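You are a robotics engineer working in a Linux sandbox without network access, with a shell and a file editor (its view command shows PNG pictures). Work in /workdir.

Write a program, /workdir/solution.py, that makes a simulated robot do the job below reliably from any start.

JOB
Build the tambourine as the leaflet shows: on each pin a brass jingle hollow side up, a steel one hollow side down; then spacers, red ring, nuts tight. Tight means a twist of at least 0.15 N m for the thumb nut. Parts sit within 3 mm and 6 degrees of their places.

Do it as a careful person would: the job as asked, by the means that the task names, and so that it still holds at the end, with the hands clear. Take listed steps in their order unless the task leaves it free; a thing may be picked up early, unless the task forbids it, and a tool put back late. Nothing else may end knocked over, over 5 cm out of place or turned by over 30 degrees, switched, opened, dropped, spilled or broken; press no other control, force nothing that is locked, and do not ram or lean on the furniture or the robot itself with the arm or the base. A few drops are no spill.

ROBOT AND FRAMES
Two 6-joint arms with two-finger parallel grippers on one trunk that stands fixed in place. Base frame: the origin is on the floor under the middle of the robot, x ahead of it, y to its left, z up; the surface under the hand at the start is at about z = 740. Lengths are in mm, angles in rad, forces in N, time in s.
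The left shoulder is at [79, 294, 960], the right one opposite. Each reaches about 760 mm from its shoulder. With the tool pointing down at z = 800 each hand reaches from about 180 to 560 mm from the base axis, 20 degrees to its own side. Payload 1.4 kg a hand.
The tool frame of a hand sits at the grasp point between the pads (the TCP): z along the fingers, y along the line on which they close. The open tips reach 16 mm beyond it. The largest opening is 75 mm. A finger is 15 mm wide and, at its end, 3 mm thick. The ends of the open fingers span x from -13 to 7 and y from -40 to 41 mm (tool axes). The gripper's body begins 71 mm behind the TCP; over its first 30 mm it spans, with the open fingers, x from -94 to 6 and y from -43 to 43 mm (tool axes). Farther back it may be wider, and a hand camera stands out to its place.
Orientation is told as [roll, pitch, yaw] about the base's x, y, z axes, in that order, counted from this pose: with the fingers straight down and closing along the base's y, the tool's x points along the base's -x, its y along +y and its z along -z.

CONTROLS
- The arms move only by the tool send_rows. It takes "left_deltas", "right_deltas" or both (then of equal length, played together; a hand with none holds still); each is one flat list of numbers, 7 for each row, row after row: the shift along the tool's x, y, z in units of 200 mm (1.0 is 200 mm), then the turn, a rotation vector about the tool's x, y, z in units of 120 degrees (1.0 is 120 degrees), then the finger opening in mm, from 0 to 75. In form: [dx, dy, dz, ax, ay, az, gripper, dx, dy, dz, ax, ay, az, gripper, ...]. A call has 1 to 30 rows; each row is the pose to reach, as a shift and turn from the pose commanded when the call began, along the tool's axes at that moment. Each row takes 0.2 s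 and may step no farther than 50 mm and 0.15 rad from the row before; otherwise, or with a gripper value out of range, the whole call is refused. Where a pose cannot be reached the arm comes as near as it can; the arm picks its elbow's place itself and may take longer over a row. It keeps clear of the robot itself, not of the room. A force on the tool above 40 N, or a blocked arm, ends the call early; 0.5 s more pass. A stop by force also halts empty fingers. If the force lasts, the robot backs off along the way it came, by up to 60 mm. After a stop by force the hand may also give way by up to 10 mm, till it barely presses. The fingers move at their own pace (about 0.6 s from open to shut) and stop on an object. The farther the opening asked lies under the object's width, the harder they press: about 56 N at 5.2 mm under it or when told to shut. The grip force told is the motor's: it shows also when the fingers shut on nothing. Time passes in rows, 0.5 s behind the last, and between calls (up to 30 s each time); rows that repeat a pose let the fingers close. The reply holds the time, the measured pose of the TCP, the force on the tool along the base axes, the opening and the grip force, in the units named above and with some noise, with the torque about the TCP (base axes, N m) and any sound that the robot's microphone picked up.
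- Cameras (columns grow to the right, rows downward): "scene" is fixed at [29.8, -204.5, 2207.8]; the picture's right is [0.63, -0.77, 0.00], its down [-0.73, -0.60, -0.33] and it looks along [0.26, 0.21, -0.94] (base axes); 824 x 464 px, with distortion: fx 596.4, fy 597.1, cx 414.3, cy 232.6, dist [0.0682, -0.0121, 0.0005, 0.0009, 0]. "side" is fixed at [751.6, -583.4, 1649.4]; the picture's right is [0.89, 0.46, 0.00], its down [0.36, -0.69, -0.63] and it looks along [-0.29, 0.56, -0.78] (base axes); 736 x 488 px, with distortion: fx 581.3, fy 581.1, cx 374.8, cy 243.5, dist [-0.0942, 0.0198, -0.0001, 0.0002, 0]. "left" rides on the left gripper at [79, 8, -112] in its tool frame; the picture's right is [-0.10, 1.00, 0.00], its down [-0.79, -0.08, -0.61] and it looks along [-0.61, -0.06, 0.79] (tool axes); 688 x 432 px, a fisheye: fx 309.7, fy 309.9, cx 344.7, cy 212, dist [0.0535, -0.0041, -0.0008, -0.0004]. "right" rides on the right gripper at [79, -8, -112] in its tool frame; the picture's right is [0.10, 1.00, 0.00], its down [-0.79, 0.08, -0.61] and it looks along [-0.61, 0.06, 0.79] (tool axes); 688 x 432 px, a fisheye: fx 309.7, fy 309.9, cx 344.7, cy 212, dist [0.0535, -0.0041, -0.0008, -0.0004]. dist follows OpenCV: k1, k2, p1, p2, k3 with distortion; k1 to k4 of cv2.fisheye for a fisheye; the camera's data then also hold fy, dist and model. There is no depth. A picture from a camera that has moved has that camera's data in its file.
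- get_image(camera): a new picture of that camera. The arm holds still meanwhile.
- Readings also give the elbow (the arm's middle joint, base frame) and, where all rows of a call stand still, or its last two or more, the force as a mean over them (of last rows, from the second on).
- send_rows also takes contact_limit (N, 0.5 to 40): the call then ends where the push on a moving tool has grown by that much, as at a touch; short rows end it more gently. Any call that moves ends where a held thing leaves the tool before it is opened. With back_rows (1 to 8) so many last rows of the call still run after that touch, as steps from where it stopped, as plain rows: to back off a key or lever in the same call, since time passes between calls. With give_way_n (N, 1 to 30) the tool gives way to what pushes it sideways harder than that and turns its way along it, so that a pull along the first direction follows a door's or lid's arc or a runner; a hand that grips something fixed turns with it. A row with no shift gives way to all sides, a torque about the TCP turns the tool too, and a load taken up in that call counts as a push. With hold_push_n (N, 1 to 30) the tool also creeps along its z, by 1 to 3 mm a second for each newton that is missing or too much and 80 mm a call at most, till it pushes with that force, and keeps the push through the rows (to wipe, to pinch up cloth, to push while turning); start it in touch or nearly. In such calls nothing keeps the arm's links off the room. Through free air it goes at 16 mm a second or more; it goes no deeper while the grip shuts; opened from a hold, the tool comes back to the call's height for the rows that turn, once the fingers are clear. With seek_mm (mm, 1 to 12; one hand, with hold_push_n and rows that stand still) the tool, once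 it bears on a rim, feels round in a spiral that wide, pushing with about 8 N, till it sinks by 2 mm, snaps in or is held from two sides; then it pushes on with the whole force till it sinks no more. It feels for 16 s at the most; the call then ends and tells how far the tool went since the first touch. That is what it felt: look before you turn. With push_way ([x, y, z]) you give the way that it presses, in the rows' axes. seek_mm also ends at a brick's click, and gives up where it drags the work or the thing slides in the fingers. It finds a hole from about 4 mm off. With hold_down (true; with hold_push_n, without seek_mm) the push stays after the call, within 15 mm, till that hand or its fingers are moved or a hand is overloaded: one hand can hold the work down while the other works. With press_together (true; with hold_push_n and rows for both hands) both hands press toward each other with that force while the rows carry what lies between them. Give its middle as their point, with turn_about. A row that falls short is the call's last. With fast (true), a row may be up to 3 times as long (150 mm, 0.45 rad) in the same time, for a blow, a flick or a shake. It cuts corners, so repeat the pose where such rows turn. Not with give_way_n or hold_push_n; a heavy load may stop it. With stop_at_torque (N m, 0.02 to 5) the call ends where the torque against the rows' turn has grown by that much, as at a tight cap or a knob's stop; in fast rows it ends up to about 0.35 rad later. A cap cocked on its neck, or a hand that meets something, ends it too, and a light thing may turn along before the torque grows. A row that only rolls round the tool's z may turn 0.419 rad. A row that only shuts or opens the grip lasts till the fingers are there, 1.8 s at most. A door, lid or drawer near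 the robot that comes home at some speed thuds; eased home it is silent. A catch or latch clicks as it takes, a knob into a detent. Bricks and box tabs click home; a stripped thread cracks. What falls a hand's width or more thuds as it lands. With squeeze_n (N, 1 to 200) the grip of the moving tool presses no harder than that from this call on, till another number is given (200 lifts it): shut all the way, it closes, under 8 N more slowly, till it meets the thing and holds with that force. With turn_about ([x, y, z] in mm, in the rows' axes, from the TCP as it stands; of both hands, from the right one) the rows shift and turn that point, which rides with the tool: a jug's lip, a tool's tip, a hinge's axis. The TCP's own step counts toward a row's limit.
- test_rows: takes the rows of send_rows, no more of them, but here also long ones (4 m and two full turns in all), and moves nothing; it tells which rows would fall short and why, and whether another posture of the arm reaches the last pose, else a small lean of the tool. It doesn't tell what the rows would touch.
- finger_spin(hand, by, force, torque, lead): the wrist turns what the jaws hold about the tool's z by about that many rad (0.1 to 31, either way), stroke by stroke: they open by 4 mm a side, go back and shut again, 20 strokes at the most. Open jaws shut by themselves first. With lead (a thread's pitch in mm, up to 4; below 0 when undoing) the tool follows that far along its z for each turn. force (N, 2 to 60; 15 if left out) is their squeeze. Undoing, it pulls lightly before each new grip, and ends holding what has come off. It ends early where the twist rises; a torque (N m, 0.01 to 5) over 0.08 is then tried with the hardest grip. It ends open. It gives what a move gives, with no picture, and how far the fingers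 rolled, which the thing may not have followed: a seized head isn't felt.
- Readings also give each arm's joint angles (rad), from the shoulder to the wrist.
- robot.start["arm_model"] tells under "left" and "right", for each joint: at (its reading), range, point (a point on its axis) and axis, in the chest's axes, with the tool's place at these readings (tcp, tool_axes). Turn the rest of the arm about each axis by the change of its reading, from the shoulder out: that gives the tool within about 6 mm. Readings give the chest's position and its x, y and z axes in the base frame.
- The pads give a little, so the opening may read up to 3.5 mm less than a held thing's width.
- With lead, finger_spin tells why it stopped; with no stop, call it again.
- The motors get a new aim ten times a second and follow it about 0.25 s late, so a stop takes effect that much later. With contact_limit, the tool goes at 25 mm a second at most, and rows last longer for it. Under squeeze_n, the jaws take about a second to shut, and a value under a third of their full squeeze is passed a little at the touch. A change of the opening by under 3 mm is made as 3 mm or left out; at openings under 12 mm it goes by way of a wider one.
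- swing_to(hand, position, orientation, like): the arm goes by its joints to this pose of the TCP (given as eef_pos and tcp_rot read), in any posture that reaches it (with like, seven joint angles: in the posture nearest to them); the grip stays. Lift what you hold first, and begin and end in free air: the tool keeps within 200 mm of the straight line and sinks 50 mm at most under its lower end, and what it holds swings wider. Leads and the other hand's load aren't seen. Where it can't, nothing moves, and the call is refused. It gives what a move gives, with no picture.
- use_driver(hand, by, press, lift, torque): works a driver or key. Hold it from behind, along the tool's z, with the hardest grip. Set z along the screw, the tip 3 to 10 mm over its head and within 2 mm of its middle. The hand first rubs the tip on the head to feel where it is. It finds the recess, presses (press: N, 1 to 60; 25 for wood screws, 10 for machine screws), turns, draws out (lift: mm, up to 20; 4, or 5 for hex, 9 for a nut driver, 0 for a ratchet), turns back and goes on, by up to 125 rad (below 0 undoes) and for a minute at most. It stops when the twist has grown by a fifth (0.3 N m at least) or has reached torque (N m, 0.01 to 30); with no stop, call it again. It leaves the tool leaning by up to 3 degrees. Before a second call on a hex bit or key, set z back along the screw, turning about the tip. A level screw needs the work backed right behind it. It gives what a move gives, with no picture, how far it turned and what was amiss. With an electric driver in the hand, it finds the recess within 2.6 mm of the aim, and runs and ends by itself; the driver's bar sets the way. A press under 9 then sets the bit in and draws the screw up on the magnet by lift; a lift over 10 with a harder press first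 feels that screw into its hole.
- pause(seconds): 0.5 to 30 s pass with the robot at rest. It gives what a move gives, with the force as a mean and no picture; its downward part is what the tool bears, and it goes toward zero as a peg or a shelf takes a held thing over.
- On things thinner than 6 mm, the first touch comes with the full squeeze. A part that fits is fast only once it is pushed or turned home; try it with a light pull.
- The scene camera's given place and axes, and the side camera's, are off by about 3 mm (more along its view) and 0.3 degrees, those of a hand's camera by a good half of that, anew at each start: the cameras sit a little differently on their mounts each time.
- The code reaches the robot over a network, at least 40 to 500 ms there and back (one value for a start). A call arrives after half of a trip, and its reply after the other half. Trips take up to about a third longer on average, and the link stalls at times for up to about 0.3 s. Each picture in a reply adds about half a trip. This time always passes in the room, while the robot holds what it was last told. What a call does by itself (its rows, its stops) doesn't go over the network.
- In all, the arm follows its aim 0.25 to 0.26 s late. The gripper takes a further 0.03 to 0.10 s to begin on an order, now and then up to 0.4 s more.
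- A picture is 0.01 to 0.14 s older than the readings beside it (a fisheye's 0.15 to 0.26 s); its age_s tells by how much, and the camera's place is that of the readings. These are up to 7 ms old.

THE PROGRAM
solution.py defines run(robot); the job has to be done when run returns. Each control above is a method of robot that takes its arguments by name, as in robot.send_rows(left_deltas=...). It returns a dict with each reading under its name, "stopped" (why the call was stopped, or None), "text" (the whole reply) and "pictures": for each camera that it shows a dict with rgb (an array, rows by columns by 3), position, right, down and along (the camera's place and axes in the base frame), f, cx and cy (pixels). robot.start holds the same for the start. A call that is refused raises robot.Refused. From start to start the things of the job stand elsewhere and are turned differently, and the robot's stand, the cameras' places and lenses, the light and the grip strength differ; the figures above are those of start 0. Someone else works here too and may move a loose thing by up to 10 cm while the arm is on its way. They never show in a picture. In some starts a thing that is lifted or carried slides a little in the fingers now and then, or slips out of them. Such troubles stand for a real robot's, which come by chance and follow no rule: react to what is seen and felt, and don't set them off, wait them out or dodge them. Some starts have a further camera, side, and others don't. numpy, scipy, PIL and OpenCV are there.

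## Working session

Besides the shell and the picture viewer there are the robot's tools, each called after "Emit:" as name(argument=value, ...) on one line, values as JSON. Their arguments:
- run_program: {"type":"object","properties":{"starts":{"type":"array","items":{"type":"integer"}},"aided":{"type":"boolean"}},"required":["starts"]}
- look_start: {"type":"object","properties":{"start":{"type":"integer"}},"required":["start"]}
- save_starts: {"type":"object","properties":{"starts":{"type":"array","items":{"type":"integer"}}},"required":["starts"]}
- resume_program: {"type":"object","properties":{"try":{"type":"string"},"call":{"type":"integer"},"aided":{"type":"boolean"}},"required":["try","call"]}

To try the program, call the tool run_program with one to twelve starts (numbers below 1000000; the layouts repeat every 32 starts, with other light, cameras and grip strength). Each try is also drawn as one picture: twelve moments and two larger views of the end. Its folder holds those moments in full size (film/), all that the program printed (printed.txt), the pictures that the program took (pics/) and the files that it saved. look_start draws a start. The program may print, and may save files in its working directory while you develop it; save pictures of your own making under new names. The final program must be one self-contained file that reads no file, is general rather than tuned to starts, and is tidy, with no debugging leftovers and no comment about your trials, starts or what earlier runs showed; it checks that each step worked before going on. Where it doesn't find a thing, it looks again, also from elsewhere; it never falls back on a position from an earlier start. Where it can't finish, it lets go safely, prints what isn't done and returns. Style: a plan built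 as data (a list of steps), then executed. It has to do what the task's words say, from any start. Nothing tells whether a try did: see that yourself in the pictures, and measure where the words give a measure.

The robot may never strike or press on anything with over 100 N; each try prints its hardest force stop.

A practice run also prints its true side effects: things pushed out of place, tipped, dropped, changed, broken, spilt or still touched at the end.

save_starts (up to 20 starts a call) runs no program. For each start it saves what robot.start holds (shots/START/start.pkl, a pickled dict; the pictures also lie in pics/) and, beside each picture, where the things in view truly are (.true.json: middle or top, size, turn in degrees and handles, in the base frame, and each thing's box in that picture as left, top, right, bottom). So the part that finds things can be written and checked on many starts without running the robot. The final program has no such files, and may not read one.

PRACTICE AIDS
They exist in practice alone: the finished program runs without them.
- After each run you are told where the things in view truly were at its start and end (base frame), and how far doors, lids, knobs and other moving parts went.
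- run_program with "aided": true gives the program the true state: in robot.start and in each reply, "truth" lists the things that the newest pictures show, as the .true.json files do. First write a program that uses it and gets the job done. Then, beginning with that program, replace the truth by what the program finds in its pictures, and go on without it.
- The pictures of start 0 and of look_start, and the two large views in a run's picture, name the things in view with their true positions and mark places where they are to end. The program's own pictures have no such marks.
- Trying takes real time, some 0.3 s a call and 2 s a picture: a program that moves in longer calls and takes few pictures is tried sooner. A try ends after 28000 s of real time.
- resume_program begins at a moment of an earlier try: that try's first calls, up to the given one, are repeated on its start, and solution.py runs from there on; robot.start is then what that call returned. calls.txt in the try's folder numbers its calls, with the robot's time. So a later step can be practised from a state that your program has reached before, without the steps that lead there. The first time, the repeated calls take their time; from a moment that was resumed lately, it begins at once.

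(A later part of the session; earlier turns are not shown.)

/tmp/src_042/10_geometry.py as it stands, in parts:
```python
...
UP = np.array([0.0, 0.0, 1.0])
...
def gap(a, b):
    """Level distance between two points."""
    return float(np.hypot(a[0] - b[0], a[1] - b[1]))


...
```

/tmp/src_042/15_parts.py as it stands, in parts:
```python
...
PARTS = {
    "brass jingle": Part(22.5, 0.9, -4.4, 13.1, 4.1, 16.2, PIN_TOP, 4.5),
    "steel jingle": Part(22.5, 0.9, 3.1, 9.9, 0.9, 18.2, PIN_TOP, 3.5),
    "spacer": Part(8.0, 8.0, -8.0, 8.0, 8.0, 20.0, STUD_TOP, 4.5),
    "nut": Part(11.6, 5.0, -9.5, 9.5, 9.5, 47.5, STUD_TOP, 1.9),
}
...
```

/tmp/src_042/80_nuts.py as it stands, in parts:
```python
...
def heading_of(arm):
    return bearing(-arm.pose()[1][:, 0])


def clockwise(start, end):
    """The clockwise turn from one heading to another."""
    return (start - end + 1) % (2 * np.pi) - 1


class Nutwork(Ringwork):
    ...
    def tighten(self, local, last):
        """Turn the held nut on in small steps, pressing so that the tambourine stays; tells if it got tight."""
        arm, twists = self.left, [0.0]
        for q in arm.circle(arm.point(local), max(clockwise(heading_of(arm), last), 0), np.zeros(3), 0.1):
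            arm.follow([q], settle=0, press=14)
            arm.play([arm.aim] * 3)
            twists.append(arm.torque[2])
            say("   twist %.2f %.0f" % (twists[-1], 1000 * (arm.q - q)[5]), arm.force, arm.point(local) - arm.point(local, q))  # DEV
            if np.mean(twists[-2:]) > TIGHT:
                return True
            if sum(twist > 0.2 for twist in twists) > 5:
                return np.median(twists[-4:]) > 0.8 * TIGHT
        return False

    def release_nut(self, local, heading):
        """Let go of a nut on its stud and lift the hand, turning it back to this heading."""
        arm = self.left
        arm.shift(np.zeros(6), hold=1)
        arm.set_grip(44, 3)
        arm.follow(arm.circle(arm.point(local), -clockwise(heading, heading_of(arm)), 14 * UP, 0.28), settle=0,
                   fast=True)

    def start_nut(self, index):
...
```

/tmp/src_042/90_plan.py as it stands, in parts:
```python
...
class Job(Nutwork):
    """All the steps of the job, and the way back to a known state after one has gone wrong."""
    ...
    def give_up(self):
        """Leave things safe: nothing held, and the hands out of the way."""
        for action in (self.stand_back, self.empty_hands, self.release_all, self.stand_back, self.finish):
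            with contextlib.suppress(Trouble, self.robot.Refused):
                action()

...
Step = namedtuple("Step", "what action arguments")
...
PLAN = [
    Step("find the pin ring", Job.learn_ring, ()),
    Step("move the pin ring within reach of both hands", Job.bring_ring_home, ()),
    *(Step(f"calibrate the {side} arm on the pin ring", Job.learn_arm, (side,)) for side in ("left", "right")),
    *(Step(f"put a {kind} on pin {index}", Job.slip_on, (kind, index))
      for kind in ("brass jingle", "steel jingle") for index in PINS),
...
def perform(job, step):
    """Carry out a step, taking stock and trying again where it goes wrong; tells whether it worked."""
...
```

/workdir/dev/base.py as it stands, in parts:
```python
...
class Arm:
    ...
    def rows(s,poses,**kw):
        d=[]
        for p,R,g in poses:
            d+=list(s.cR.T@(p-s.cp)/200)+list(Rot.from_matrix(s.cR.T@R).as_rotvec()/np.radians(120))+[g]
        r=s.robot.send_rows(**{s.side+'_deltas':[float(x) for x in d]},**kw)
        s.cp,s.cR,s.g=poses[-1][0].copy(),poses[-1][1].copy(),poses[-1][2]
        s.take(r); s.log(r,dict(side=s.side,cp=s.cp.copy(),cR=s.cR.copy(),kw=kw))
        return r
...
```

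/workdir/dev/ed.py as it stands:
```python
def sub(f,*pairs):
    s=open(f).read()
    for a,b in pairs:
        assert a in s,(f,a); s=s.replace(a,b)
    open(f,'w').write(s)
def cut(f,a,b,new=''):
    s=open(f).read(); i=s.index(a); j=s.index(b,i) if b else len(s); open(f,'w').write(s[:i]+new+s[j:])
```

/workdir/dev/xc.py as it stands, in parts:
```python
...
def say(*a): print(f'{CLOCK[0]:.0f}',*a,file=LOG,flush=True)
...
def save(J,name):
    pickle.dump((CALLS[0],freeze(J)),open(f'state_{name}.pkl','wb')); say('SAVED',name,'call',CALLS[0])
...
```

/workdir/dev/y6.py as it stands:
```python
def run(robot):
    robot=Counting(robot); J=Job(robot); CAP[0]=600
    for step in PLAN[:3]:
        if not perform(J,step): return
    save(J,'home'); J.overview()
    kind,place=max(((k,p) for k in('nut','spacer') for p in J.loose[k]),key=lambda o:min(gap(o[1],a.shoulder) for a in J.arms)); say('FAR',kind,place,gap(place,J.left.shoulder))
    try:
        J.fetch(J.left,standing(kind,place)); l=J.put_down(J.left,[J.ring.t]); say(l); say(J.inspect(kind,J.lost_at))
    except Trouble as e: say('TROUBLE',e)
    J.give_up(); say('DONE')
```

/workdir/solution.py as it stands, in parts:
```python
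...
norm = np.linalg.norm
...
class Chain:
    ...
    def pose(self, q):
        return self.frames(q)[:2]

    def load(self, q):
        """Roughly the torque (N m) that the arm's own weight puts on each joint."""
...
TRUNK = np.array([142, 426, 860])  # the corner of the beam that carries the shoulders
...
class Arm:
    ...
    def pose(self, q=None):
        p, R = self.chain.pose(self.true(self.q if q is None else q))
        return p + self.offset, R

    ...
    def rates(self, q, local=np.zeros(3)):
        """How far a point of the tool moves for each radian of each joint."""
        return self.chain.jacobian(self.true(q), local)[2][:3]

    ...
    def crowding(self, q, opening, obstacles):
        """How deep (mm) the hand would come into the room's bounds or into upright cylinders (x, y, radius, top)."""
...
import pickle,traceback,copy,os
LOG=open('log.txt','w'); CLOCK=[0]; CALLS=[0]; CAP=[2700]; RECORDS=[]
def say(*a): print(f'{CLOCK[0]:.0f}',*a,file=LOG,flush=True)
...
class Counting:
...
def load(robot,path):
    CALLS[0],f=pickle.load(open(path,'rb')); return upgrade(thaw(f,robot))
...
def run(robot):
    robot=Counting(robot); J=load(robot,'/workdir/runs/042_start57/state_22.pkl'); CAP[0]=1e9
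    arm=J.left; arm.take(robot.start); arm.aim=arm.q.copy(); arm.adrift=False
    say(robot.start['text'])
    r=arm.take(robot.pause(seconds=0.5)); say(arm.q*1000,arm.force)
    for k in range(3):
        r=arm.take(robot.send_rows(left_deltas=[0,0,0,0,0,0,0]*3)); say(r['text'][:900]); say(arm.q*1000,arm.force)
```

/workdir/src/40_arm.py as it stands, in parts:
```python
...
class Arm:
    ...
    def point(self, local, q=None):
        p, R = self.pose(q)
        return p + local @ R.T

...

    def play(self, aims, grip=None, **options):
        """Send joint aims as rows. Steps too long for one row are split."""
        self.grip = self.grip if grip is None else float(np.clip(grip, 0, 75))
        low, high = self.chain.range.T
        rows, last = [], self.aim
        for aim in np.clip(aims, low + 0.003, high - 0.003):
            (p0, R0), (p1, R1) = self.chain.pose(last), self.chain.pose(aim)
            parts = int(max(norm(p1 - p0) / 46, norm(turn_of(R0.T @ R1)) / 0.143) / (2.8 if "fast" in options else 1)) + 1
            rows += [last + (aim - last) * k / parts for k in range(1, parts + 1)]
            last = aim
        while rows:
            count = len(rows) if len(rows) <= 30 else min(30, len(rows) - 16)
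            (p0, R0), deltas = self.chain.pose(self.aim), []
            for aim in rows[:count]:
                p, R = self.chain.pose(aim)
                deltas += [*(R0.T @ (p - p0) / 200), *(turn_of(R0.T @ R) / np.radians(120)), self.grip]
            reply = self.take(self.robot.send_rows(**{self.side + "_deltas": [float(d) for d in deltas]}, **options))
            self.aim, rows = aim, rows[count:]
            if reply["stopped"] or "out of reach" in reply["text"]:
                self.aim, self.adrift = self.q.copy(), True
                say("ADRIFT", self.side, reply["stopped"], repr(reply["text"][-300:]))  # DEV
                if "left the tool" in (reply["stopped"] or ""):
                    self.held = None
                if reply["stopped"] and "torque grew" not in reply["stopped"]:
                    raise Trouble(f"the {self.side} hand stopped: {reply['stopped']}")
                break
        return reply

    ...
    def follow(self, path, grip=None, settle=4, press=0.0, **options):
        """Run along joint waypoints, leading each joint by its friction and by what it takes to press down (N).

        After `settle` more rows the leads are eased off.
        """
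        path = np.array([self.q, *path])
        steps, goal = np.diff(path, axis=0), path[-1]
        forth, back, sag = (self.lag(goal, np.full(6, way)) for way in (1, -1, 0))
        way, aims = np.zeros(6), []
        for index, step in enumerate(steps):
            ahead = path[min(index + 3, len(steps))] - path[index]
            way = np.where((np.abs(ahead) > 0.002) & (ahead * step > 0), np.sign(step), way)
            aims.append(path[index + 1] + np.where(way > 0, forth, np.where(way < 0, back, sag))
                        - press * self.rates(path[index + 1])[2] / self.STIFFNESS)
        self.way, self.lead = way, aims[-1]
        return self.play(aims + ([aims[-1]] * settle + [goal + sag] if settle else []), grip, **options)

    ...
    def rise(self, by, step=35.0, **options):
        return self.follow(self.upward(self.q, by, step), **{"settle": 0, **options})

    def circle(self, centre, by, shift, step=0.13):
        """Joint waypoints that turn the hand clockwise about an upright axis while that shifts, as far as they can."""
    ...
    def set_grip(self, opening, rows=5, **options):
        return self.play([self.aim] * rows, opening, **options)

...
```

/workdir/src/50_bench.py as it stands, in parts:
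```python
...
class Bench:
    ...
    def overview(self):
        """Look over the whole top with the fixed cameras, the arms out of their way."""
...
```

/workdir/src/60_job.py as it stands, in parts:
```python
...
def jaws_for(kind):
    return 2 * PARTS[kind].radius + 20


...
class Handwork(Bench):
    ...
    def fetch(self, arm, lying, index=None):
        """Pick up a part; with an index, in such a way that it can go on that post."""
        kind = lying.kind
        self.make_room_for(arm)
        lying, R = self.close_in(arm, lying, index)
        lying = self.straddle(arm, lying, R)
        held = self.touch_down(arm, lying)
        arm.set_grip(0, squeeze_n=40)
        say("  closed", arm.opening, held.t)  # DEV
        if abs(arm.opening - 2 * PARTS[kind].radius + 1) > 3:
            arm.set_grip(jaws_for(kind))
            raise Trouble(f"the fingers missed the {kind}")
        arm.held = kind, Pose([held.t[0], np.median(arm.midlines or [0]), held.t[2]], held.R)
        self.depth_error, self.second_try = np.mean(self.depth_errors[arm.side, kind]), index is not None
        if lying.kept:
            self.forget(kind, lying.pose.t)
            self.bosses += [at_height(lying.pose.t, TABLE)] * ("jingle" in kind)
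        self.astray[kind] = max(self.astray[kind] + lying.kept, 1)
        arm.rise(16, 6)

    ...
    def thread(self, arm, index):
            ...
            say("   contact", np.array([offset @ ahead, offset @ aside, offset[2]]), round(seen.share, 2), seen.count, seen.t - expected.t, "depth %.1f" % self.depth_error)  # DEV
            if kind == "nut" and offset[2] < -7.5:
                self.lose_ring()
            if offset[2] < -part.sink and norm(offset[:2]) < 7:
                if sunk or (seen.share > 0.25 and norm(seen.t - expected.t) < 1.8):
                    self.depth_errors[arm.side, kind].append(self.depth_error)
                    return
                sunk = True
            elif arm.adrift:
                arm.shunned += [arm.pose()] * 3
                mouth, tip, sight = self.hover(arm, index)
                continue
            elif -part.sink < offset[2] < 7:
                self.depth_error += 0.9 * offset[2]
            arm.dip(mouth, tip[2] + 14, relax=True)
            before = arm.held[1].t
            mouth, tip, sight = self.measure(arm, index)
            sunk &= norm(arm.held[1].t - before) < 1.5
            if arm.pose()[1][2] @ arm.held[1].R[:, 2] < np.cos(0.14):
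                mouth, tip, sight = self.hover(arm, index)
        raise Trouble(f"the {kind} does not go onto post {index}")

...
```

Emit:
resume_program(try="042_start57", call=664)

```text
start 57: the program ran to its end; ended at 1467 s after 4 calls; force stops 0; side effects: tb nut3 is still touched; picture: runs/043_start57/film.png
truly, at the start (base frame, mm): pin ring middle [551.0, 92.0, 763.0], turned -85.0 degrees; top ring middle [725.0, 426.0, 745.0], turned 83.0 degrees; brass jingle middle [375.0, -162.0, 761.0], turned -67.0 degrees; steel jingle middle [518.0, -101.0, 761.0], turned -67.0 degrees; brass jingle middle [405.0, -234.0, 761.0], turned -67.0 degrees; steel jingle middle [549.0, -173.0, 761.0], turned -67.0 degrees; brass jingle middle [436.0, -306.0, 761.0], turned -67.0 degrees; steel jingle middle [580.0, -245.0, 761.0], turned -67.0 degrees; brass jingle middle [447.0, -132.0, 761.0], turned -67.0 degrees; steel jingle middle [590.0, -71.0, 761.0], turned -67.0 degrees; brass jingle middle [477.0, -204.0, 761.0], turned -67.0 degrees; steel jingle middle [621.0, -142.0, 761.0], turned -67.0 degrees; brass jingle middle [508.0, -275.0, 761.0], turned -67.0 degrees; steel jingle middle [651.0, -214.0, 761.0], turned -67.0 degrees; spacer middle [580.0, 227.0, 748.0], turned 109.0 degrees; spacer middle [408.0, 193.0, 748.0], turned -155.0 degrees
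truly, at the end (base frame, mm): pin ring middle [335.0, 37.0, 763.0], turned -76.0 degrees; top ring middle [335.0, 37.0, 773.0], turned 44.0 degrees; brass jingle middle [387.0, 107.0, 755.0], turned -95.0 degrees; steel jingle middle [387.0, 108.0, 760.0], turned -54.0 degrees; brass jingle middle [329.0, 125.0, 755.0], turned -112.0 degrees; steel jingle middle [329.0, 124.0, 760.0], turned 0.0 degrees; brass jingle middle [247.0, 46.0, 755.0], turned 30.0 degrees; steel jingle middle [247.0, 46.0, 760.0], turned 27.0 degrees; brass jingle middle [261.0, -12.0, 755.0], turned -136.0 degrees; steel jingle middle [262.0, -13.0, 760.0], turned 14.0 degrees; brass jingle middle [369.0, -44.0, 755.0], turned -125.0 degrees; steel jingle middle [369.0, -44.0, 760.0], turned 32.0 degrees; brass jingle middle [413.0, -2.0, 755.0], turned -164.0 degrees; steel jingle middle [413.0, -2.0, 760.0], turned 20.0 degrees; spacer middle [310.0, -48.0, 760.0], turned 151.0 degrees; spacer middle [275.0, 101.0, 760.0], turned -100.0 degrees
```

```bash
cd /workdir; cut -c1-700 runs/043_start57/log.txt
```

```text
1462 clock: 1461.7
left_eef_pos: [270.5, 91.5, 806.1]
left_tcp_rot: [0.026, -0.028, -2.462]
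left_force: [0.4, -0.4, 8.1]
left_torque: [-0.04, -0.18, 0.06]
left_opening: 22.1
left_grip_force: 53.1
left_joint angles: [0.915, 0.298, 0.0, 2.225, 0.592, 1.543, -1.548]
left_elbow: [119.9, 223.0, 1212.0]
left hand out of reach, approached as far as the arm can: row 28 (row 28: the arm would meet the robot's body; short by 1.0 mm and 0.105 rad)
right_eef_pos: [205.7, -420.8, 963.6]
right_tcp_rot: [0.0, -0.023, -0.51]
right_force: [-0.5, -0.1, 0.7]
right_torque: [-0.04, 0.02, -0.03]
right_opening: 55.1
right_grip_force: 0.0
right_joint angles: [-0.66, -0.169, 0.0, 2.04, 1.248, 1.567, -0.152]
right_elbow: [41.0, -285.1, 1220.1]
left joints allow a turn about the tool's z of: [0.0, -3.84]
chest position: [-0.0, 0.0, 960.2]
chest axes: [[1.0, 0.0, 0.0001], [0.0, 1.0, 0.0], [-0.0001, 0.0, 1.0]]
1463 [  914.5   297.4  2227.2   592.   1543.2 -1559. ] [1.1 0.9 8.7]
1464 clock: 1464.3
left_eef_pos: [270.4, 91.4, 806.1]
left_tcp_rot: [0.024, -0.028, -2.475]
left_force: [0.6, 0.3, 8.5]
left_mean force: [1.33, 0.11, 8.54]
left_torque: [-0.02, 0.02, 0.05]
left_opening: 21.9
left_grip_force: 52.7
left_joint angles: [0.915, 0.297, 0.0, 2.227, 0.592, 1.543, -1.56]
left_elbow: [119.0, 223.0, 1212.0]
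right_eef_pos: [205.7, -420.8, 963.6]
right_tcp_rot: [0.0, -0.023, -0.51]
right_force: [-0.5, 0.9, 0.1]
right_mean force: [0.14, 0.04, 0.11]
right_torque: [-0.05, -0.02, 0.0]
right_opening: 55.1
right_grip_force: 0.0
right_joint angles: [-0.66, -0.169, 0.0, 2.04, 1.248, 1.567, -0.152]
right_elbow: [41.0, -285.1, 1220.1]
left joints allow a turn about the tool's z of: [0.0, -3.84]
chest position: [-0.0, 0.0, 960.2]
chest axes: [[1.0, 0.0, 0.0001], [0.0, 1.0, 0.0], [-0.0001, 0.0, 1.0]]
1464 [  914.5   297.4  2227.3   592.   1543.2 -1560. ] [0.6 0.3 8.5]
1466 clock: 1465.6
left_eef_pos: [270.4, 91.4, 806.1]
left_tcp_rot: [0.024, -0.028, -2.477]
left_force: [1.7, 0.1, 8.6]
left_mean force: [1.43, 0.1, 8.55]
left_torque: [-0.04, -0.06, 0.0]
left_opening: 21.9
left_grip_force: 52.7
left_joint angles: [0.915, 0.297, 0.0, 2.227, 0.592, 1.543, -1.56]
left_elbow: [119.0, 223.0, 1212.0]
right_eef_pos: [205.7, -420.8, 963.6]
right_tcp_rot: [0.0, -0.023, -0.51]
right_force: [0.5, -0.3, 0.2]
right_mean force: [0.07, 0.04, -0.03]
right_torque: [0.01, 0.01, 0.01]
right_opening: 55.1
right_grip_force: 0.0
right_joint angles: [-0.66, -0.169, 0.0, 2.04, 1.248, 1.567, -0.152]
right_elbow: [41.0, -285.1, 1220.1]
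left joints allow a turn about the tool's z of: [0.0, -3.84]
chest position: [-0.0, 0.0, 960.2]
chest axes: [[1.0, 0.0, 0.0001], [0.0, 1.0, 0.0], [-0.0001, 0.0, 1.0]]
1466 [  914.5   297.4  2227.3   592.   1543.2 -1560. ] [1.7 0.1 8.6]
1467 clock: 1466.8
left_eef_pos: [270.4, 91.4, 806.1]
left_tcp_rot: [0.024, -0.028, -2.478]
left_force: [0.6, 0.5, 8.5]
left_mean force: [1.34, -0.08, 8.63]
left_torque: [-0.02, -0.05, -0.03]
left_opening: 21.9
left_grip_force: 53.2
left_joint angles: [0.915, 0.297, 0.0, 2.227, 0.592, 1.543, -1.562]
left_elbow: [119.0, 223.0, 1212.0]
right_eef_pos: [205.7, -420.8, 963.6]
right_tcp_rot: [0.0, -0.023, -0.51]
right_force: [-0.7, 0.9, 0.1]
right_mean force: [0.33, -0.04, 0.0]
right_torque: [0.01, 0.04, -0.02]
right_opening: 55.1
right_grip_force: 0.0
right_joint angles: [-0.66, -0.169, 0.0, 2.04, 1.248, 1.567, -0.152]
right_elbow: [41.0, -285.1, 1220.1]
left joints allow a turn about the tool's z of: [0.0, -3.84]
chest position: [-0.0, 0.0, 960.2]
chest axes: [[1.0, 0.0, 0.0001], [0.0, 1.0, 0.0], [-0.0001, 0.0, 1.0]]
1467 [  914.5   297.3  2227.5   592.2  1543.2 -1562. ] [0.6 0.5 8.5]
```

```bash
cd /workdir; cat dev/lib.py dev/st.py | head -40; cat > /tmp/t1.py <<'E'
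exec(open('/workdir/solution.py').read().replace("open('log.txt','w')","open('/tmp/log.txt','w')"))
class R: start=None; Refused=Exception
J=load(Counting(R()),'/workdir/runs/042_start57/state_22.pkl'); a=J.left
q=np.array([0.915,0.298,2.225,0.592,1.543,-1.548])
for d in (0.13,0,-0.105,-0.2):
  for press in (0,6,10,14):
    x=q+[0,0,0,0,0,d]; x=x-press*a.rates(x)[2]/a.STIFFNESS
    p,Rr=a.pose(x); half,wide=22,47
    side = [(7, half, 17), (-5, half + 3, 17), (7, half + 7, 0), (-20, half + 7, 0), (7, half + 14, -25),(-41, half + 14, -25), (8, wide, -63), (-94, wide, -63), (93, 22, -103)]
    body=np.vstack([side,np.multiply(side,[1,-1,1])])@Rr.T+p
    ft=norm(np.clip(np.abs(body)-TRUNK,0,None),axis=1)
    print(d,press,p,round(a.crowding(x,44,[]),1),ft.argmin(),ft.min().round(1),body[ft.argmin()])
E
python /tmp/t1.py
```

```text
import glob,pickle,sys,json
_g=globals()
for f in sorted(glob.glob('/workdir/src/*.py')): exec(compile(open(f).read(),f,'exec'),_g)
np.set_printoptions(precision=2,suppress=True,linewidth=200)
def loadpic(path):
    d=json.load(open(path.replace('.png','.json'))); d['rgb']=cv2.imread(path)[...,::-1].copy(); return d
def nominal_mount(side):
    y=1 if side=='left' else -1
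    al=np.array([-0.6095,-0.0592*y,0.7906]); ri=np.array([-0.0975*y,0.9952,0]); al/=norm(al); ri-=al*(ri@al); ri/=norm(ri)
    return np.array([79.3,8.*y,-112]),np.array([ri,np.cross(al,ri),al]).T
def gam(im): return (255*(np.clip(im,0,255)/255.)**0.7).astype(np.uint8)
def overlay(v,outline,test,f,sc=2,box=None,reach=2):
    pts,al,ou,w=outline((v.p-f.t)@f.R); px,n,found,seen=find_edges(v,f.place(pts),al@f.R.T,ou@f.R.T,reach,test); u=v.pixels(f.place(pts))
    im=cv2.resize(gam(v.image[...,::-1]),None,fx=sc,fy=sc,interpolation=cv2.INTER_CUBIC); im=np.ascontiguousarray(im)
    for a,b,nn,g,s,ww in zip(u,px,n,found,seen,w):
        if not (g or s): continue
        q=tuple(np.round((a+.5)*sc-.5).astype(int).tolist()); m=(b-a)@nn
        cv2.circle(im,q,1,((0,255,255) if ww>.5 else (255,255,0)) if g else (0,0,255),-1)
        if g: cv2.line(im,q,tuple(np.round((a+.5)*sc-.5+nn*m*15).astype(int).tolist()),(255,0,255),1)
    return im
def rough_ring(v,near,reach):
    m,fr,P=plan_view(v,np.clip(1-np.abs(v.matness)/0.6,0,1)*2-.4,near,748,120+reach,2.)
    g=radii(120,2.); K=((g>76)&(g<98))*1.; K-=((g>55)&(g<120)&(K==0))*.3
    S=cv2.filter2D(m*fr,-1,K)[60:-60,60:-60]; return P[60:-60,60:-60][np.unravel_index(S.argmax(),S.shape)]
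def dot(im,v,P,sc,col=(0,0,255),r=2):
    for u in np.atleast_2d(v.pixels(np.array(P))): cv2.circle(im,tuple(np.round((u+.5)*sc-.5).astype(int).tolist()),r,col,-1)
def handview(path,op):
    side='left' if 'left' in path else 'right'; v=View(loadpic(path)); mp,mR=nominal_mount(side); R=v.R@mR.T; p=v.p-R@mp; v.tool=p,R
    for b in gripper_bodies(op): v.cover(v.free,b@R.T+p,5)
    return v

def picpath(run,call):
    calls=[int(l.split()[0]) for l in open(f'/workdir/runs/{run}/calls.txt') if 'get_image' in l]
    pics=sorted((f for f in glob.glob(f'/workdir/runs/{run}/pics/*.png') if int(f.split('/')[-1].split('_')[0])>0),key=lambda f:int(f.split('/')[-1].split('_')[0]))
    return pics[len(pics)-len(calls)+calls.index(call)]
exec(open('/workdir/dev/lib.py').read())
import os; os.chdir('/tmp'); exec(open('/workdir/dev/xc.py').read()); os.chdir('/workdir')
def say(*a): print(*a)
np.set_printoptions(precision=1,suppress=True,linewidth=200)
0.13 0 [271.2 101.1 803.4] 0.0 16 32.3 [173.4  63.8 867.2]
0.13 6 [263.2 104.7 794.9] 8.1 16 26.0 [167.9  66.8 862.1]
0.13 10 [257.7 107.2 789.5] 15.7 16 22.2 [164.2  68.9 858.8]
0.13 14 [252.2 109.8 784.3] 23.1 16 18.4 [160.4  71.1 855.7]
0 0 [275.1  97.  803.4] 0.0 16 32.1 [173.3  72.7 867.1]
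0 6 [266.4 101.4 794.6] 9.4 16 25.3 [167.2  76.4 862.1]
0 10 [260.5 104.5 789. ] 17.7 16 21.2 [163.2  78.8 858.9]
0 14 [254.4 107.6 783.6] 25.8 16 17.1 [159.1  81.4 855.9]
-0.105 0 [277.9  93.4 803.5] 0.0 16 32.8 [174.   79.9 867. ]
-0.105 6 [268.6  98.5 794.3] 8.7 16 25.6 [167.6  84.1 862.1]
-0.105 10 [262.4 102.  788.5] 17.5 16 21.2 [163.2  86.9 859. ]
-0.105 14 [256.  105.6 783. ] 26.1 16 16.9 [158.9  89.7 856.1]
-0.2 0 [280.1  89.9 803.5] 0.0 16 34.0 [175.3  86.4 866.9]
-0.2 6 [270.4  95.6 794.1] 6.8 16 26.6 [168.5  90.9 862. ]
-0.2 10 [263.8  99.5 788.2] 16.0 16 22.0 [164.  94. 859.]
-0.2 14 [257.1 103.6 782.5] 25.1 16 17.5 [159.5  97.2 856.2]
```

```bash
cd /workdir; cat > /tmp/e2.py <<'E'
import sys; sys.path.insert(0,'dev')
from ed import *
sub('src/40_arm.py',
("""    def play(self, aims, grip=None, **options):
        \"\"\"Send joint aims as rows. Steps too long for one row are split.\"\"\"
""","""    def pressing(self, q, force):
        \"\"\"The aim at which the hand, held up at these angles, presses down with this force.\"\"\"
        return q - force * self.rates(q)[2] / self.STIFFNESS

    def play(self, aims, grip=None, press=0.0, **options):
        \"\"\"Send joint aims as rows, split where the steps are too long. press: the force that they allow for.\"\"\"
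"""),
("""                self.aim, self.adrift = self.q.copy(), True
""","""                self.aim, self.adrift = self.pressing(self.q, 0 if reply["stopped"] else press), True
"""),
("""            aims.append(path[index + 1] + np.where(way > 0, forth, np.where(way < 0, back, sag))
                        - press * self.rates(path[index + 1])[2] / self.STIFFNESS)
""","""            aims.append(self.pressing(path[index + 1], press) + np.where(way > 0, forth, np.where(way < 0, back, sag)))
"""),
("[goal + sag] if settle else []), grip, **options)","[goal + sag] if settle else []), grip, press, **options)"))
sub('src/80_nuts.py',
("""            arm.play([arm.aim] * 3)
""","""            arm.play([arm.aim] * 3, press=14)
"""),
("""        arm.follow(arm.circle(arm.point(local), -clockwise(heading, heading_of(arm)), 14 * UP, 0.28), settle=0,
                   fast=True)
""","""        if arm.adrift:
            arm.rise(24, 8)
        else:
            back = arm.circle(arm.point(local), -clockwise(heading, heading_of(arm)), 14 * UP, 0.28)
            arm.follow(back, settle=0, fast=True)
"""))
E
python /tmp/e2.py; ./build.sh dev/xc.py dev/y6.py
```

```text
(no output)
```

Emit:
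run_program(starts=[26,58,122])

```text
start 26: the program ran to its end; ended at 196 s after 74 calls; force stops 0; side effects: none; picture: runs/044_start26/film.png
truly, at the start (base frame, mm): pin ring middle [555.0, 143.0, 763.0], turned -87.0 degrees; top ring middle [637.0, 404.0, 745.0], turned 77.0 degrees; brass jingle middle [410.0, -26.0, 761.0], turned -95.0 degrees; steel jingle middle [566.0, -39.0, 761.0], turned -95.0 degrees; brass jingle middle [404.0, -104.0, 761.0], turned -95.0 degrees; steel jingle middle [559.0, -117.0, 761.0], turned -95.0 degrees; brass jingle middle [398.0, -182.0, 761.0], turned -95.0 degrees; steel jingle middle [553.0, -195.0, 761.0], turned -95.0 degrees; brass jingle middle [488.0, -33.0, 761.0], turned -95.0 degrees; steel jingle middle [644.0, -46.0, 761.0], turned -95.0 degrees; brass jingle middle [482.0, -111.0, 761.0], turned -95.0 degrees; steel jingle middle [637.0, -123.0, 761.0], turned -95.0 degrees; brass jingle middle [475.0, -188.0, 761.0], turned -95.0 degrees; steel jingle middle [631.0, -201.0, 761.0], turned -95.0 degrees; spacer middle [404.0, 472.0, 748.0], turned 127.0 degrees; spacer middle [714.0, 203.0, 748.0], turned -44.0 degrees
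truly, at the end (base frame, mm): pin ring middle [330.0, 129.0, 763.0], turned -79.0 degrees; top ring middle [637.0, 404.0, 745.0], turned 77.0 degrees; brass jingle middle [410.0, -26.0, 761.0], turned -95.0 degrees; steel jingle middle [566.0, -39.0, 761.0], turned -95.0 degrees; brass jingle middle [404.0, -104.0, 761.0], turned -95.0 degrees; steel jingle middle [559.0, -117.0, 761.0], turned -95.0 degrees; brass jingle middle [398.0, -182.0, 761.0], turned -95.0 degrees; steel jingle middle [553.0, -195.0, 761.0], turned -95.0 degrees; brass jingle middle [488.0, -33.0, 761.0], turned -95.0 degrees; steel jingle middle [644.0, -46.0, 761.0], turned -95.0 degrees; brass jingle middle [482.0, -111.0, 761.0], turned -95.0 degrees; steel jingle middle [637.0, -123.0, 761.0], turned -95.0 degrees; brass jingle middle [475.0, -188.0, 761.0], turned -95.0 degrees; steel jingle middle [631.0, -201.0, 761.0], turned -95.0 degrees; spacer middle [404.0, 472.0, 748.0], turned 127.0 degrees; spacer middle [714.0, 203.0, 748.0], turned -44.0 degrees

start 58: the program ran to its end; ended at 173 s after 72 calls; force stops 0; side effects: none; picture: runs/044_start58/film.png
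truly, at the start (base frame, mm): pin ring middle [555.0, 143.0, 763.0], turned -87.0 degrees; top ring middle [637.0, 404.0, 745.0], turned 77.0 degrees; brass jingle middle [410.0, -26.0, 761.0], turned -95.0 degrees; steel jingle middle [566.0, -39.0, 761.0], turned -95.0 degrees; brass jingle middle [404.0, -104.0, 761.0], turned -95.0 degrees; steel jingle middle [559.0, -117.0, 761.0], turned -95.0 degrees; brass jingle middle [398.0, -182.0, 761.0], turned -95.0 degrees; steel jingle middle [553.0, -195.0, 761.0], turned -95.0 degrees; brass jingle middle [488.0, -33.0, 761.0], turned -95.0 degrees; steel jingle middle [644.0, -46.0, 761.0], turned -95.0 degrees; brass jingle middle [482.0, -111.0, 761.0], turned -95.0 degrees; steel jingle middle [637.0, -123.0, 761.0], turned -95.0 degrees; brass jingle middle [475.0, -188.0, 761.0], turned -95.0 degrees; steel jingle middle [631.0, -201.0, 761.0], turned -95.0 degrees; spacer middle [404.0, 472.0, 748.0], turned 127.0 degrees; spacer middle [714.0, 203.0, 748.0], turned -44.0 degrees
truly, at the end (base frame, mm): pin ring middle [332.0, 126.0, 763.0], turned -79.0 degrees; top ring middle [637.0, 404.0, 745.0], turned 77.0 degrees; brass jingle middle [410.0, -26.0, 761.0], turned -95.0 degrees; steel jingle middle [566.0, -39.0, 761.0], turned -95.0 degrees; brass jingle middle [404.0, -104.0, 761.0], turned -95.0 degrees; steel jingle middle [559.0, -117.0, 761.0], turned -95.0 degrees; brass jingle middle [398.0, -182.0, 761.0], turned -95.0 degrees; steel jingle middle [553.0, -195.0, 761.0], turned -95.0 degrees; brass jingle middle [488.0, -33.0, 761.0], turned -95.0 degrees; steel jingle middle [644.0, -46.0, 761.0], turned -95.0 degrees; brass jingle middle [482.0, -111.0, 761.0], turned -95.0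 degrees; steel jingle middle [637.0, -123.0, 761.0], turned -95.0 degrees; brass jingle middle [475.0, -188.0, 761.0], turned -95.0 degrees; steel jingle middle [631.0, -201.0, 761.0], turned -95.0 degrees; spacer middle [404.0, 472.0, 748.0], turned 127.0 degrees; spacer middle [714.0, 203.0, 748.0], turned -44.0 degrees

start 122: the program ran to its end; ended at 190 s after 72 calls; force stops 0; side effects: none; picture: runs/044_start122/film.png
truly, at the start (base frame, mm): pin ring middle [555.0, 143.0, 763.0], turned -87.0 degrees; top ring middle [637.0, 404.0, 745.0], turned 77.0 degrees; brass jingle middle [410.0, -26.0, 761.0], turned -95.0 degrees; steel jingle middle [566.0, -39.0, 761.0], turned -95.0 degrees; brass jingle middle [404.0, -104.0, 761.0], turned -95.0 degrees; steel jingle middle [559.0, -117.0, 761.0], turned -95.0 degrees; brass jingle middle [398.0, -182.0, 761.0], turned -95.0 degrees; steel jingle middle [553.0, -195.0, 761.0], turned -95.0 degrees; brass jingle middle [488.0, -33.0, 761.0], turned -95.0 degrees; steel jingle middle [644.0, -46.0, 761.0], turned -95.0 degrees; brass jingle middle [482.0, -111.0, 761.0], turned -95.0 degrees; steel jingle middle [637.0, -123.0, 761.0], turned -95.0 degrees; brass jingle middle [475.0, -188.0, 761.0], turned -95.0 degrees; steel jingle middle [631.0, -201.0, 761.0], turned -95.0 degrees; spacer middle [404.0, 472.0, 748.0], turned 127.0 degrees; spacer middle [714.0, 203.0, 748.0], turned -44.0 degrees
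truly, at the end (base frame, mm): pin ring middle [334.0, 129.0, 763.0], turned -79.0 degrees; top ring middle [637.0, 404.0, 745.0], turned 77.0 degrees; brass jingle middle [410.0, -26.0, 761.0], turned -95.0 degrees; steel jingle middle [566.0, -39.0, 761.0], turned -95.0 degrees; brass jingle middle [404.0, -104.0, 761.0], turned -95.0 degrees; steel jingle middle [559.0, -117.0, 761.0], turned -95.0 degrees; brass jingle middle [398.0, -182.0, 761.0], turned -95.0 degrees; steel jingle middle [553.0, -195.0, 761.0], turned -95.0 degrees; brass jingle middle [488.0, -33.0, 761.0], turned -95.0 degrees; steel jingle middle [644.0, -46.0, 761.0], turned -95.0 degrees; brass jingle middle [482.0, -111.0, 761.0], turned -95.0 degrees; steel jingle middle [637.0, -123.0, 761.0], turned -95.0 degrees; brass jingle middle [475.0, -188.0, 761.0], turned -95.0 degrees; steel jingle middle [631.0, -201.0, 761.0], turned -95.0 degrees; spacer middle [404.0, 472.0, 748.0], turned 127.0 degrees; spacer middle [714.0, 203.0, 748.0], turned -44.0 degrees
```

```bash
cd /workdir; for d in runs/044*; do echo == $d; sed -n '/FAR/,$p' $d/log.txt | cut -c1-200; done
```

```text
== runs/044_start122
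156 FAR nut [728.1 586.1 740. ] 726.7567121162307
168    lying 0.82 75 [-4.3  4.5  1.5]
168    lying 0.82 75 [-0.8  0.2  1.6]
168   fetch left nut [728. 586.] lean 1.03 0.82 75 [-2.8  4.7  0.9] None
172   approach left [  1.1   2.7 -15.5  10.9   3.    3.8] [ 1.  -0.1  2.8]
172    lying 0.59 53 [ 0.5 -1.7 -0.3]
172   around [-0.1  1.4  0. ]
177   touch -0.0 [-4.1 -0.8  0.8]
177    lying 0.55 28 [-2.2  2.6 -0.6]
180   closed 10.6 [ 9.7  0.4 11.9]
182 TROUBLE the fingers missed the nut
190 DONE
== runs/044_start26
158 FAR nut [723.4 592.1 740. ] 724.8733146547328
170    lying 0.83 76 [-2.  -0.1  0.8]
170    lying 0.83 76 [-5.1 -0.2  0.8]
170   fetch left nut [723. 592.] lean 1.03 0.83 76 [-1.1 -0.1  0.5] None
174   approach left [  0.1  -3.6 -11.9  10.5  -0.9   2.1] [1.6 0.3 5.6]
174    lying 0.86 54 [ 5.2 -0.4 -0.1]
174   around [-5.   0.2  0.1]
179   approach left [ -0.6   6.6 -14.   -3.2  -2.6   0.3] [1.9 0.7 2. ]
179    lying 0.9 57 [ 1.5  0.8 -0.1]
179   around [1.8 0.6 0. ]
183   touch -0.3 [-0.7 -0.3  3.9]
183    lying 0.6 45 [ 4.7  0.9 -2.3]
186   closed 10.4 [ 7.4 -0.5 17. ]
188 TROUBLE the fingers missed the nut
196 DONE
== runs/044_start58
144 FAR nut [729.7 577.9 740. ] 724.9606287941072
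154    lying 0.8 74 [-5.6  9.1  2.3]
154    lying 0.8 74 [-3.1 -0.3  2.4]
154   fetch left nut [730. 578.] lean 1.03 0.8 74 [-3.1  9.4  1.3] None
157   approach left [-0.  -9.8  5.   9.3  0.2 -1.7] [-0.6 -0.1  3. ]
157    lying 0.58 53 [-0.9  0.1 -0.9]
157   around [ 0.1 -0.5  0. ]
161   touch -0.7 [-3.1 -0.7  1.2]
161    lying 0.53 38 [ 0.9 -0.4 -0.3]
164   closed 13.1 [ 7.8  0.2 13.4]
165 TROUBLE the fingers missed the nut
173 DONE
```

```bash
cd /workdir; cat > /tmp/e3.py <<'E'
import sys; sys.path.insert(0,'dev')
from ed import *
sub('src/60_job.py',
("""        if abs(arm.opening - 2 * PARTS[kind].radius + 1) > 3:
            arm.set_grip(jaws_for(kind))
""","""        askew = abs(held.R[1, 2]) > 0.3  # such a pinch may take the part by any of its widths
        if arm.opening < 6 or (abs(arm.opening - 2 * PARTS[kind].radius + 1) > 3 and not askew):
            arm.set_grip(jaws_for(kind))
"""))
E
python /tmp/e3.py; cat > dev/y6.py <<'E'
def run(robot):
    robot=Counting(robot); J=Job(robot); CAP[0]=700
    for step in PLAN[:3]:
        if not perform(J,step): return
    save(J,'home'); J.overview()
    kind,place=max(((k,p) for k in('nut','spacer') for p in J.loose[k]),key=lambda o:min(gap(o[1],a.shoulder) for a in J.arms)); say('FAR',kind,place,gap(place,J.left.shoulder))
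    J.loose[kind]=[place]
    perform(J,Step('take',Job.take_for,(kind,0))); say('HELD',J.left.held and J.left.held[1].t,J.left.opening)
    J.give_up(); say('DONE')
E
./build.sh dev/xc.py dev/y6.py
```

```text
(no output)
```

Emit:
run_program(starts=[26,58,122])

```text
start 26: the program ran to its end; ended at 294 s after 114 calls; force stops 0; side effects: none; picture: runs/045_start26/film.png
truly, at the start (base frame, mm): pin ring middle [555.0, 143.0, 763.0], turned -87.0 degrees; top ring middle [637.0, 404.0, 745.0], turned 77.0 degrees; brass jingle middle [410.0, -26.0, 761.0], turned -95.0 degrees; steel jingle middle [566.0, -39.0, 761.0], turned -95.0 degrees; brass jingle middle [404.0, -104.0, 761.0], turned -95.0 degrees; steel jingle middle [559.0, -117.0, 761.0], turned -95.0 degrees; brass jingle middle [398.0, -182.0, 761.0], turned -95.0 degrees; steel jingle middle [553.0, -195.0, 761.0], turned -95.0 degrees; brass jingle middle [488.0, -33.0, 761.0], turned -95.0 degrees; steel jingle middle [644.0, -46.0, 761.0], turned -95.0 degrees; brass jingle middle [482.0, -111.0, 761.0], turned -95.0 degrees; steel jingle middle [637.0, -123.0, 761.0], turned -95.0 degrees; brass jingle middle [475.0, -188.0, 761.0], turned -95.0 degrees; steel jingle middle [631.0, -201.0, 761.0], turned -95.0 degrees; spacer middle [404.0, 472.0, 748.0], turned 127.0 degrees; spacer middle [714.0, 203.0, 748.0], turned -44.0 degrees
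truly, at the end (base frame, mm): pin ring middle [330.0, 130.0, 763.0], turned -79.0 degrees; top ring middle [637.0, 404.0, 745.0], turned 77.0 degrees; brass jingle middle [410.0, -26.0, 761.0], turned -95.0 degrees; steel jingle middle [566.0, -39.0, 761.0], turned -95.0 degrees; brass jingle middle [404.0, -104.0, 761.0], turned -95.0 degrees; steel jingle middle [559.0, -117.0, 761.0], turned -95.0 degrees; brass jingle middle [398.0, -182.0, 761.0], turned -95.0 degrees; steel jingle middle [553.0, -195.0, 761.0], turned -95.0 degrees; brass jingle middle [488.0, -33.0, 761.0], turned -95.0 degrees; steel jingle middle [644.0, -46.0, 761.0], turned -95.0 degrees; brass jingle middle [482.0, -111.0, 761.0], turned -95.0 degrees; steel jingle middle [637.0, -123.0, 761.0], turned -95.0 degrees; brass jingle middle [475.0, -188.0, 761.0], turned -95.0 degrees; steel jingle middle [631.0, -201.0, 761.0], turned -95.0 degrees; spacer middle [404.0, 472.0, 748.0], turned 127.0 degrees; spacer middle [714.0, 203.0, 748.0], turned -44.0 degrees

start 58: the program ran to its end; ended at 195 s after 83 calls; force stops 0; side effects: none; picture: runs/045_start58/film.png
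truly, at the start (base frame, mm): pin ring middle [555.0, 143.0, 763.0], turned -87.0 degrees; top ring middle [637.0, 404.0, 745.0], turned 77.0 degrees; brass jingle middle [410.0, -26.0, 761.0], turned -95.0 degrees; steel jingle middle [566.0, -39.0, 761.0], turned -95.0 degrees; brass jingle middle [404.0, -104.0, 761.0], turned -95.0 degrees; steel jingle middle [559.0, -117.0, 761.0], turned -95.0 degrees; brass jingle middle [398.0, -182.0, 761.0], turned -95.0 degrees; steel jingle middle [553.0, -195.0, 761.0], turned -95.0 degrees; brass jingle middle [488.0, -33.0, 761.0], turned -95.0 degrees; steel jingle middle [644.0, -46.0, 761.0], turned -95.0 degrees; brass jingle middle [482.0, -111.0, 761.0], turned -95.0 degrees; steel jingle middle [637.0, -123.0, 761.0], turned -95.0 degrees; brass jingle middle [475.0, -188.0, 761.0], turned -95.0 degrees; steel jingle middle [631.0, -201.0, 761.0], turned -95.0 degrees; spacer middle [404.0, 472.0, 748.0], turned 127.0 degrees; spacer middle [714.0, 203.0, 748.0], turned -44.0 degrees
truly, at the end (base frame, mm): pin ring middle [333.0, 126.0, 763.0], turned -79.0 degrees; top ring middle [637.0, 404.0, 745.0], turned 77.0 degrees; brass jingle middle [410.0, -26.0, 761.0], turned -95.0 degrees; steel jingle middle [566.0, -39.0, 761.0], turned -95.0 degrees; brass jingle middle [404.0, -104.0, 761.0], turned -95.0 degrees; steel jingle middle [559.0, -117.0, 761.0], turned -95.0 degrees; brass jingle middle [398.0, -182.0, 761.0], turned -95.0 degrees; steel jingle middle [553.0, -195.0, 761.0], turned -95.0 degrees; brass jingle middle [488.0, -33.0, 761.0], turned -95.0 degrees; steel jingle middle [644.0, -46.0, 761.0], turned -95.0 degrees; brass jingle middle [482.0, -111.0, 761.0], turned -95.0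 degrees; steel jingle middle [637.0, -123.0, 761.0], turned -95.0 degrees; brass jingle middle [475.0, -188.0, 761.0], turned -95.0 degrees; steel jingle middle [631.0, -201.0, 761.0], turned -95.0 degrees; spacer middle [404.0, 472.0, 748.0], turned 127.0 degrees; spacer middle [714.0, 203.0, 748.0], turned -44.0 degrees
take: the nut is not where it was seen

start 122: the program ran to its end; ended at 222 s after 86 calls; force stops 0; side effects: none; picture: runs/045_start122/film.png
truly, at the start (base frame, mm): pin ring middle [555.0, 143.0, 763.0], turned -87.0 degrees; top ring middle [637.0, 404.0, 745.0], turned 77.0 degrees; brass jingle middle [410.0, -26.0, 761.0], turned -95.0 degrees; steel jingle middle [566.0, -39.0, 761.0], turned -95.0 degrees; brass jingle middle [404.0, -104.0, 761.0], turned -95.0 degrees; steel jingle middle [559.0, -117.0, 761.0], turned -95.0 degrees; brass jingle middle [398.0, -182.0, 761.0], turned -95.0 degrees; steel jingle middle [553.0, -195.0, 761.0], turned -95.0 degrees; brass jingle middle [488.0, -33.0, 761.0], turned -95.0 degrees; steel jingle middle [644.0, -46.0, 761.0], turned -95.0 degrees; brass jingle middle [482.0, -111.0, 761.0], turned -95.0 degrees; steel jingle middle [637.0, -123.0, 761.0], turned -95.0 degrees; brass jingle middle [475.0, -188.0, 761.0], turned -95.0 degrees; steel jingle middle [631.0, -201.0, 761.0], turned -95.0 degrees; spacer middle [404.0, 472.0, 748.0], turned 127.0 degrees; spacer middle [714.0, 203.0, 748.0], turned -44.0 degrees
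truly, at the end (base frame, mm): pin ring middle [331.0, 125.0, 763.0], turned -79.0 degrees; top ring middle [637.0, 404.0, 745.0], turned 77.0 degrees; brass jingle middle [410.0, -26.0, 761.0], turned -95.0 degrees; steel jingle middle [566.0, -39.0, 761.0], turned -95.0 degrees; brass jingle middle [404.0, -104.0, 761.0], turned -95.0 degrees; steel jingle middle [559.0, -117.0, 761.0], turned -95.0 degrees; brass jingle middle [398.0, -182.0, 761.0], turned -95.0 degrees; steel jingle middle [553.0, -195.0, 761.0], turned -95.0 degrees; brass jingle middle [488.0, -33.0, 761.0], turned -95.0 degrees; steel jingle middle [644.0, -46.0, 761.0], turned -95.0 degrees; brass jingle middle [482.0, -111.0, 761.0], turned -95.0 degrees; steel jingle middle [637.0, -123.0, 761.0], turned -95.0 degrees; brass jingle middle [475.0, -188.0, 761.0], turned -95.0 degrees; steel jingle middle [631.0, -201.0, 761.0], turned -95.0 degrees; spacer middle [404.0, 472.0, 748.0], turned 127.0 degrees; spacer middle [714.0, 203.0, 748.0], turned -44.0 degrees
take: the left hand is held up on its way to [721. 582. 766.]
```

```bash
cd /workdir; for d in runs/045*; do echo == $d; sed -n '/FAR/,$p' $d/log.txt | grep -v "   lying\|approach" | cut -c1-200; done
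```

```text
== runs/045_start122
157 FAR nut [728.1 586.1 740. ] 726.7566824895454
157 STEP take 0 call 60
171   fetch left nut [728. 586.] lean 1.03 0.82 75 [-2.1  5.1  0.9] None
175   around [-1.8  1.9  0. ]
180 TROUBLE the left hand is held up on its way to [721. 582. 766.]
180 STEP take 1 call 65
186 overview {'pin ring': [[332.0, 124.0]], 'red ring': [[636.0, 403.0]], 'brass jingle': [[480.0, -112.0], [487.0, -36.0], [473.0, -191.0], [401.0, -106.0], [408.0, -30.0], [393.0, -186.0]], 'steel j
194   fetch left nut [312. 496.] lean 0.0 1.0 92 [ 2.3  5.1 -0.3] None
198   around [-0.6 -0.1  0. ]
202   touch 1.5 [-0.4 -1.   5.1]
205   closed 22.2 [ 1.2 -0.3  7.3]
206 HELD [1.2 0.  7.3] 22.2
208   put nut [312. 500. 740.] lean 0.00 0 depth 9.5 heading -0.00
222 DONE
== runs/045_start26
159 FAR nut [723.4 592.1 740. ] 724.8733232900623
159 STEP take 0 call 60
173   fetch left nut [723. 592.] lean 1.03 0.82 75 [-0.4 -0.2  0.7] None
177   around [ 3.1 -0.1  0.1]
182   around [-2.2  0.   0. ]
186   touch -0.4 [0.5 0.9 3.5]
189   closed 12.6 [ 5.9 -0.6 15.6]
191   put nut [468. 464. 740.] lean 0.84 0 depth 14.2 heading -0.00
222   block [74.  79.1 79.7]
222   inspected 0.87 [465.4 462.2 751.6] [-34.2  94.    0. ]
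234   around [1.3 1.1 0. ]
239   touch -1.7 [-0.5  0.6  1.3]
241   closed 22.3 [-0.7 -1.9  4.2]
243   put nut [464. 460. 740.] lean 0.84 0 depth 13.6 heading -0.00
265   fetch left nut [461. 459.] lean 0.0 0.96 88 [-0.1  0.5 -0.1] None
269   around [-1.  -0.1  0. ]
273   touch -0.3 [-2.2 -1.   1.2]
276   closed 22.3 [-0.9 -0.2  6. ]
277 HELD [-0.9  0.   6. ] 22.3
279   put nut [460. 456. 740.] lean -0.00 0 depth 10.0 heading 0.00
294 DONE
== runs/045_start58
144 FAR nut [729.7 577.9 740. ] 724.9576267518788
144 STEP take 0 call 60
156   fetch left nut [730. 578.] lean 1.03 0.44 28 [-1.4  9.3  0.1] None
156 TROUBLE the nut is not where it was seen
156 STEP take 1 call 62
163 overview {'pin ring': [[336.0, 120.0]], 'red ring': [[637.0, 396.0]], 'brass jingle': [[480.0, -116.0], [487.0, -40.0], [473.0, -194.0], [403.0, -108.0], [395.0, -188.0], [410.0, -33.0]], 'steel j
170   fetch left nut [313. 510.] lean 0.0 1.0 92 [  2.2 -10.1  -0. ] None
174   around [-1.   0.6  0. ]
177   touch -0.7 [-0.4  0.3  4.1]
180   closed 22.3 [-1.3 -1.2  5.6]
181 HELD [-1.3  0.   5.6] 22.2
182   put nut [312. 500. 740.] lean -0.01 0 depth 10.4 heading 0.00
195 DONE
```

```bash
cd /workdir; for d in runs/045_start122 runs/045_start58; do echo == $d; sed -n '/FAR/,/STEP take 1/p' $d/log.txt | cut -c1-200; done; cat dev/pp.py; ls runs/045_start122/pics | tail -22; grep -n get_image runs/045_start122/calls.txt | tail -12
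```

```text
== runs/045_start122
157 FAR nut [728.1 586.1 740. ] 726.7566824895454
157 STEP take 0 call 60
171    lying 0.82 75 [-3.9  5.   1.7]
171    lying 0.8 74 [0.1 0.1 1.8]
171   fetch left nut [728. 586.] lean 1.03 0.82 75 [-2.1  5.1  0.9] None
175   approach left [-0.1  0.5 -3.3 -0.6 -0.5 -2.5] [0.6 0.4 1.2]
175    lying 0.7 44 [ 3.9 -0.9  0.1]
175   around [-1.8  1.9  0. ]
180   approach left [ -0.5 -20.   12.3  -3.    1.1   1.5] [1.4 1.  9.2]
180 TROUBLE the left hand is held up on its way to [721. 582. 766.]
180 STEP take 1 call 65
== runs/045_start58
144 FAR nut [729.7 577.9 740. ] 724.9576267518788
144 STEP take 0 call 60
156    lying 0.34 22 [ 2.1 -2.3  0. ]
156    lying 0.44 28 [5.3 0.8 0.1]
156   fetch left nut [730. 578.] lean 1.03 0.44 28 [-1.4  9.3  0.1] None
156 TROUBLE the nut is not where it was seen
156 STEP take 1 call 62
exec(open('/workdir/dev/lib.py').read())
# pp.py run time... : montage of the pictures taken nearest to these clock times
run=sys.argv[1]; C=[(int(l.split()[0]),float(l.split()[1])) for l in open(f'/workdir/runs/{run}/calls.txt') if 'get_image' in l]
ims=[]
for t in sys.argv[2:]:
    c=min(C,key=lambda c:abs(c[1]-float(t))); f=picpath(run,c[0]); print(c,f); ims.append(cv2.resize(gam(cv2.imread(f)),(688,432)))
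if len(ims)%2: ims.append(0*ims[0])
cv2.imwrite('/tmp/a.png',np.vstack([np.hstack(ims[k:k+2]) for k in range(0,len(ims),2)]))
074_left.json
074_left.png
076_left.json
076_left.png
079_side.json
079_side.png
080_scene.json
080_scene.png
083_left.json
083_left.png
085_left.json
085_left.png
090_side.json
090_side.png
091_scene.json
091_scene.png
093_left.json
093_left.png
096_left.json
096_left.png
099_left.json
099_left.png
53:53 140.8 s get_image
55:55 147.4 s get_image
57:57 153.2 s get_image
59:59 157.4 s get_image
60:60 159.7 s get_image
62:62 171.1 s get_image
64:64 175.5 s get_image
68:68 185.9 s get_image
69:69 188.2 s get_image
71:71 194.1 s get_image
73:73 198.4 s get_image
76:76 202.7 s get_image
```

```bash
cd /workdir; python dev/pp.py 045_start58 156 156; cp /tmp/a.png /tmp/b.png; python dev/pp.py 045_start122 171 175; python -c "
import cv2,numpy as np
cv2.imwrite('/tmp/a.png',np.vstack([cv2.imread('/tmp/b.png'),cv2.imread('/tmp/a.png')]))"
```

```text
(62, 156.4) /workdir/runs/045_start58/pics/082_left.png
(62, 156.4) /workdir/runs/045_start58/pics/082_left.png
(62, 171.1) /workdir/runs/045_start122/pics/083_left.png
(64, 175.5) /workdir/runs/045_start122/pics/085_left.png
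```

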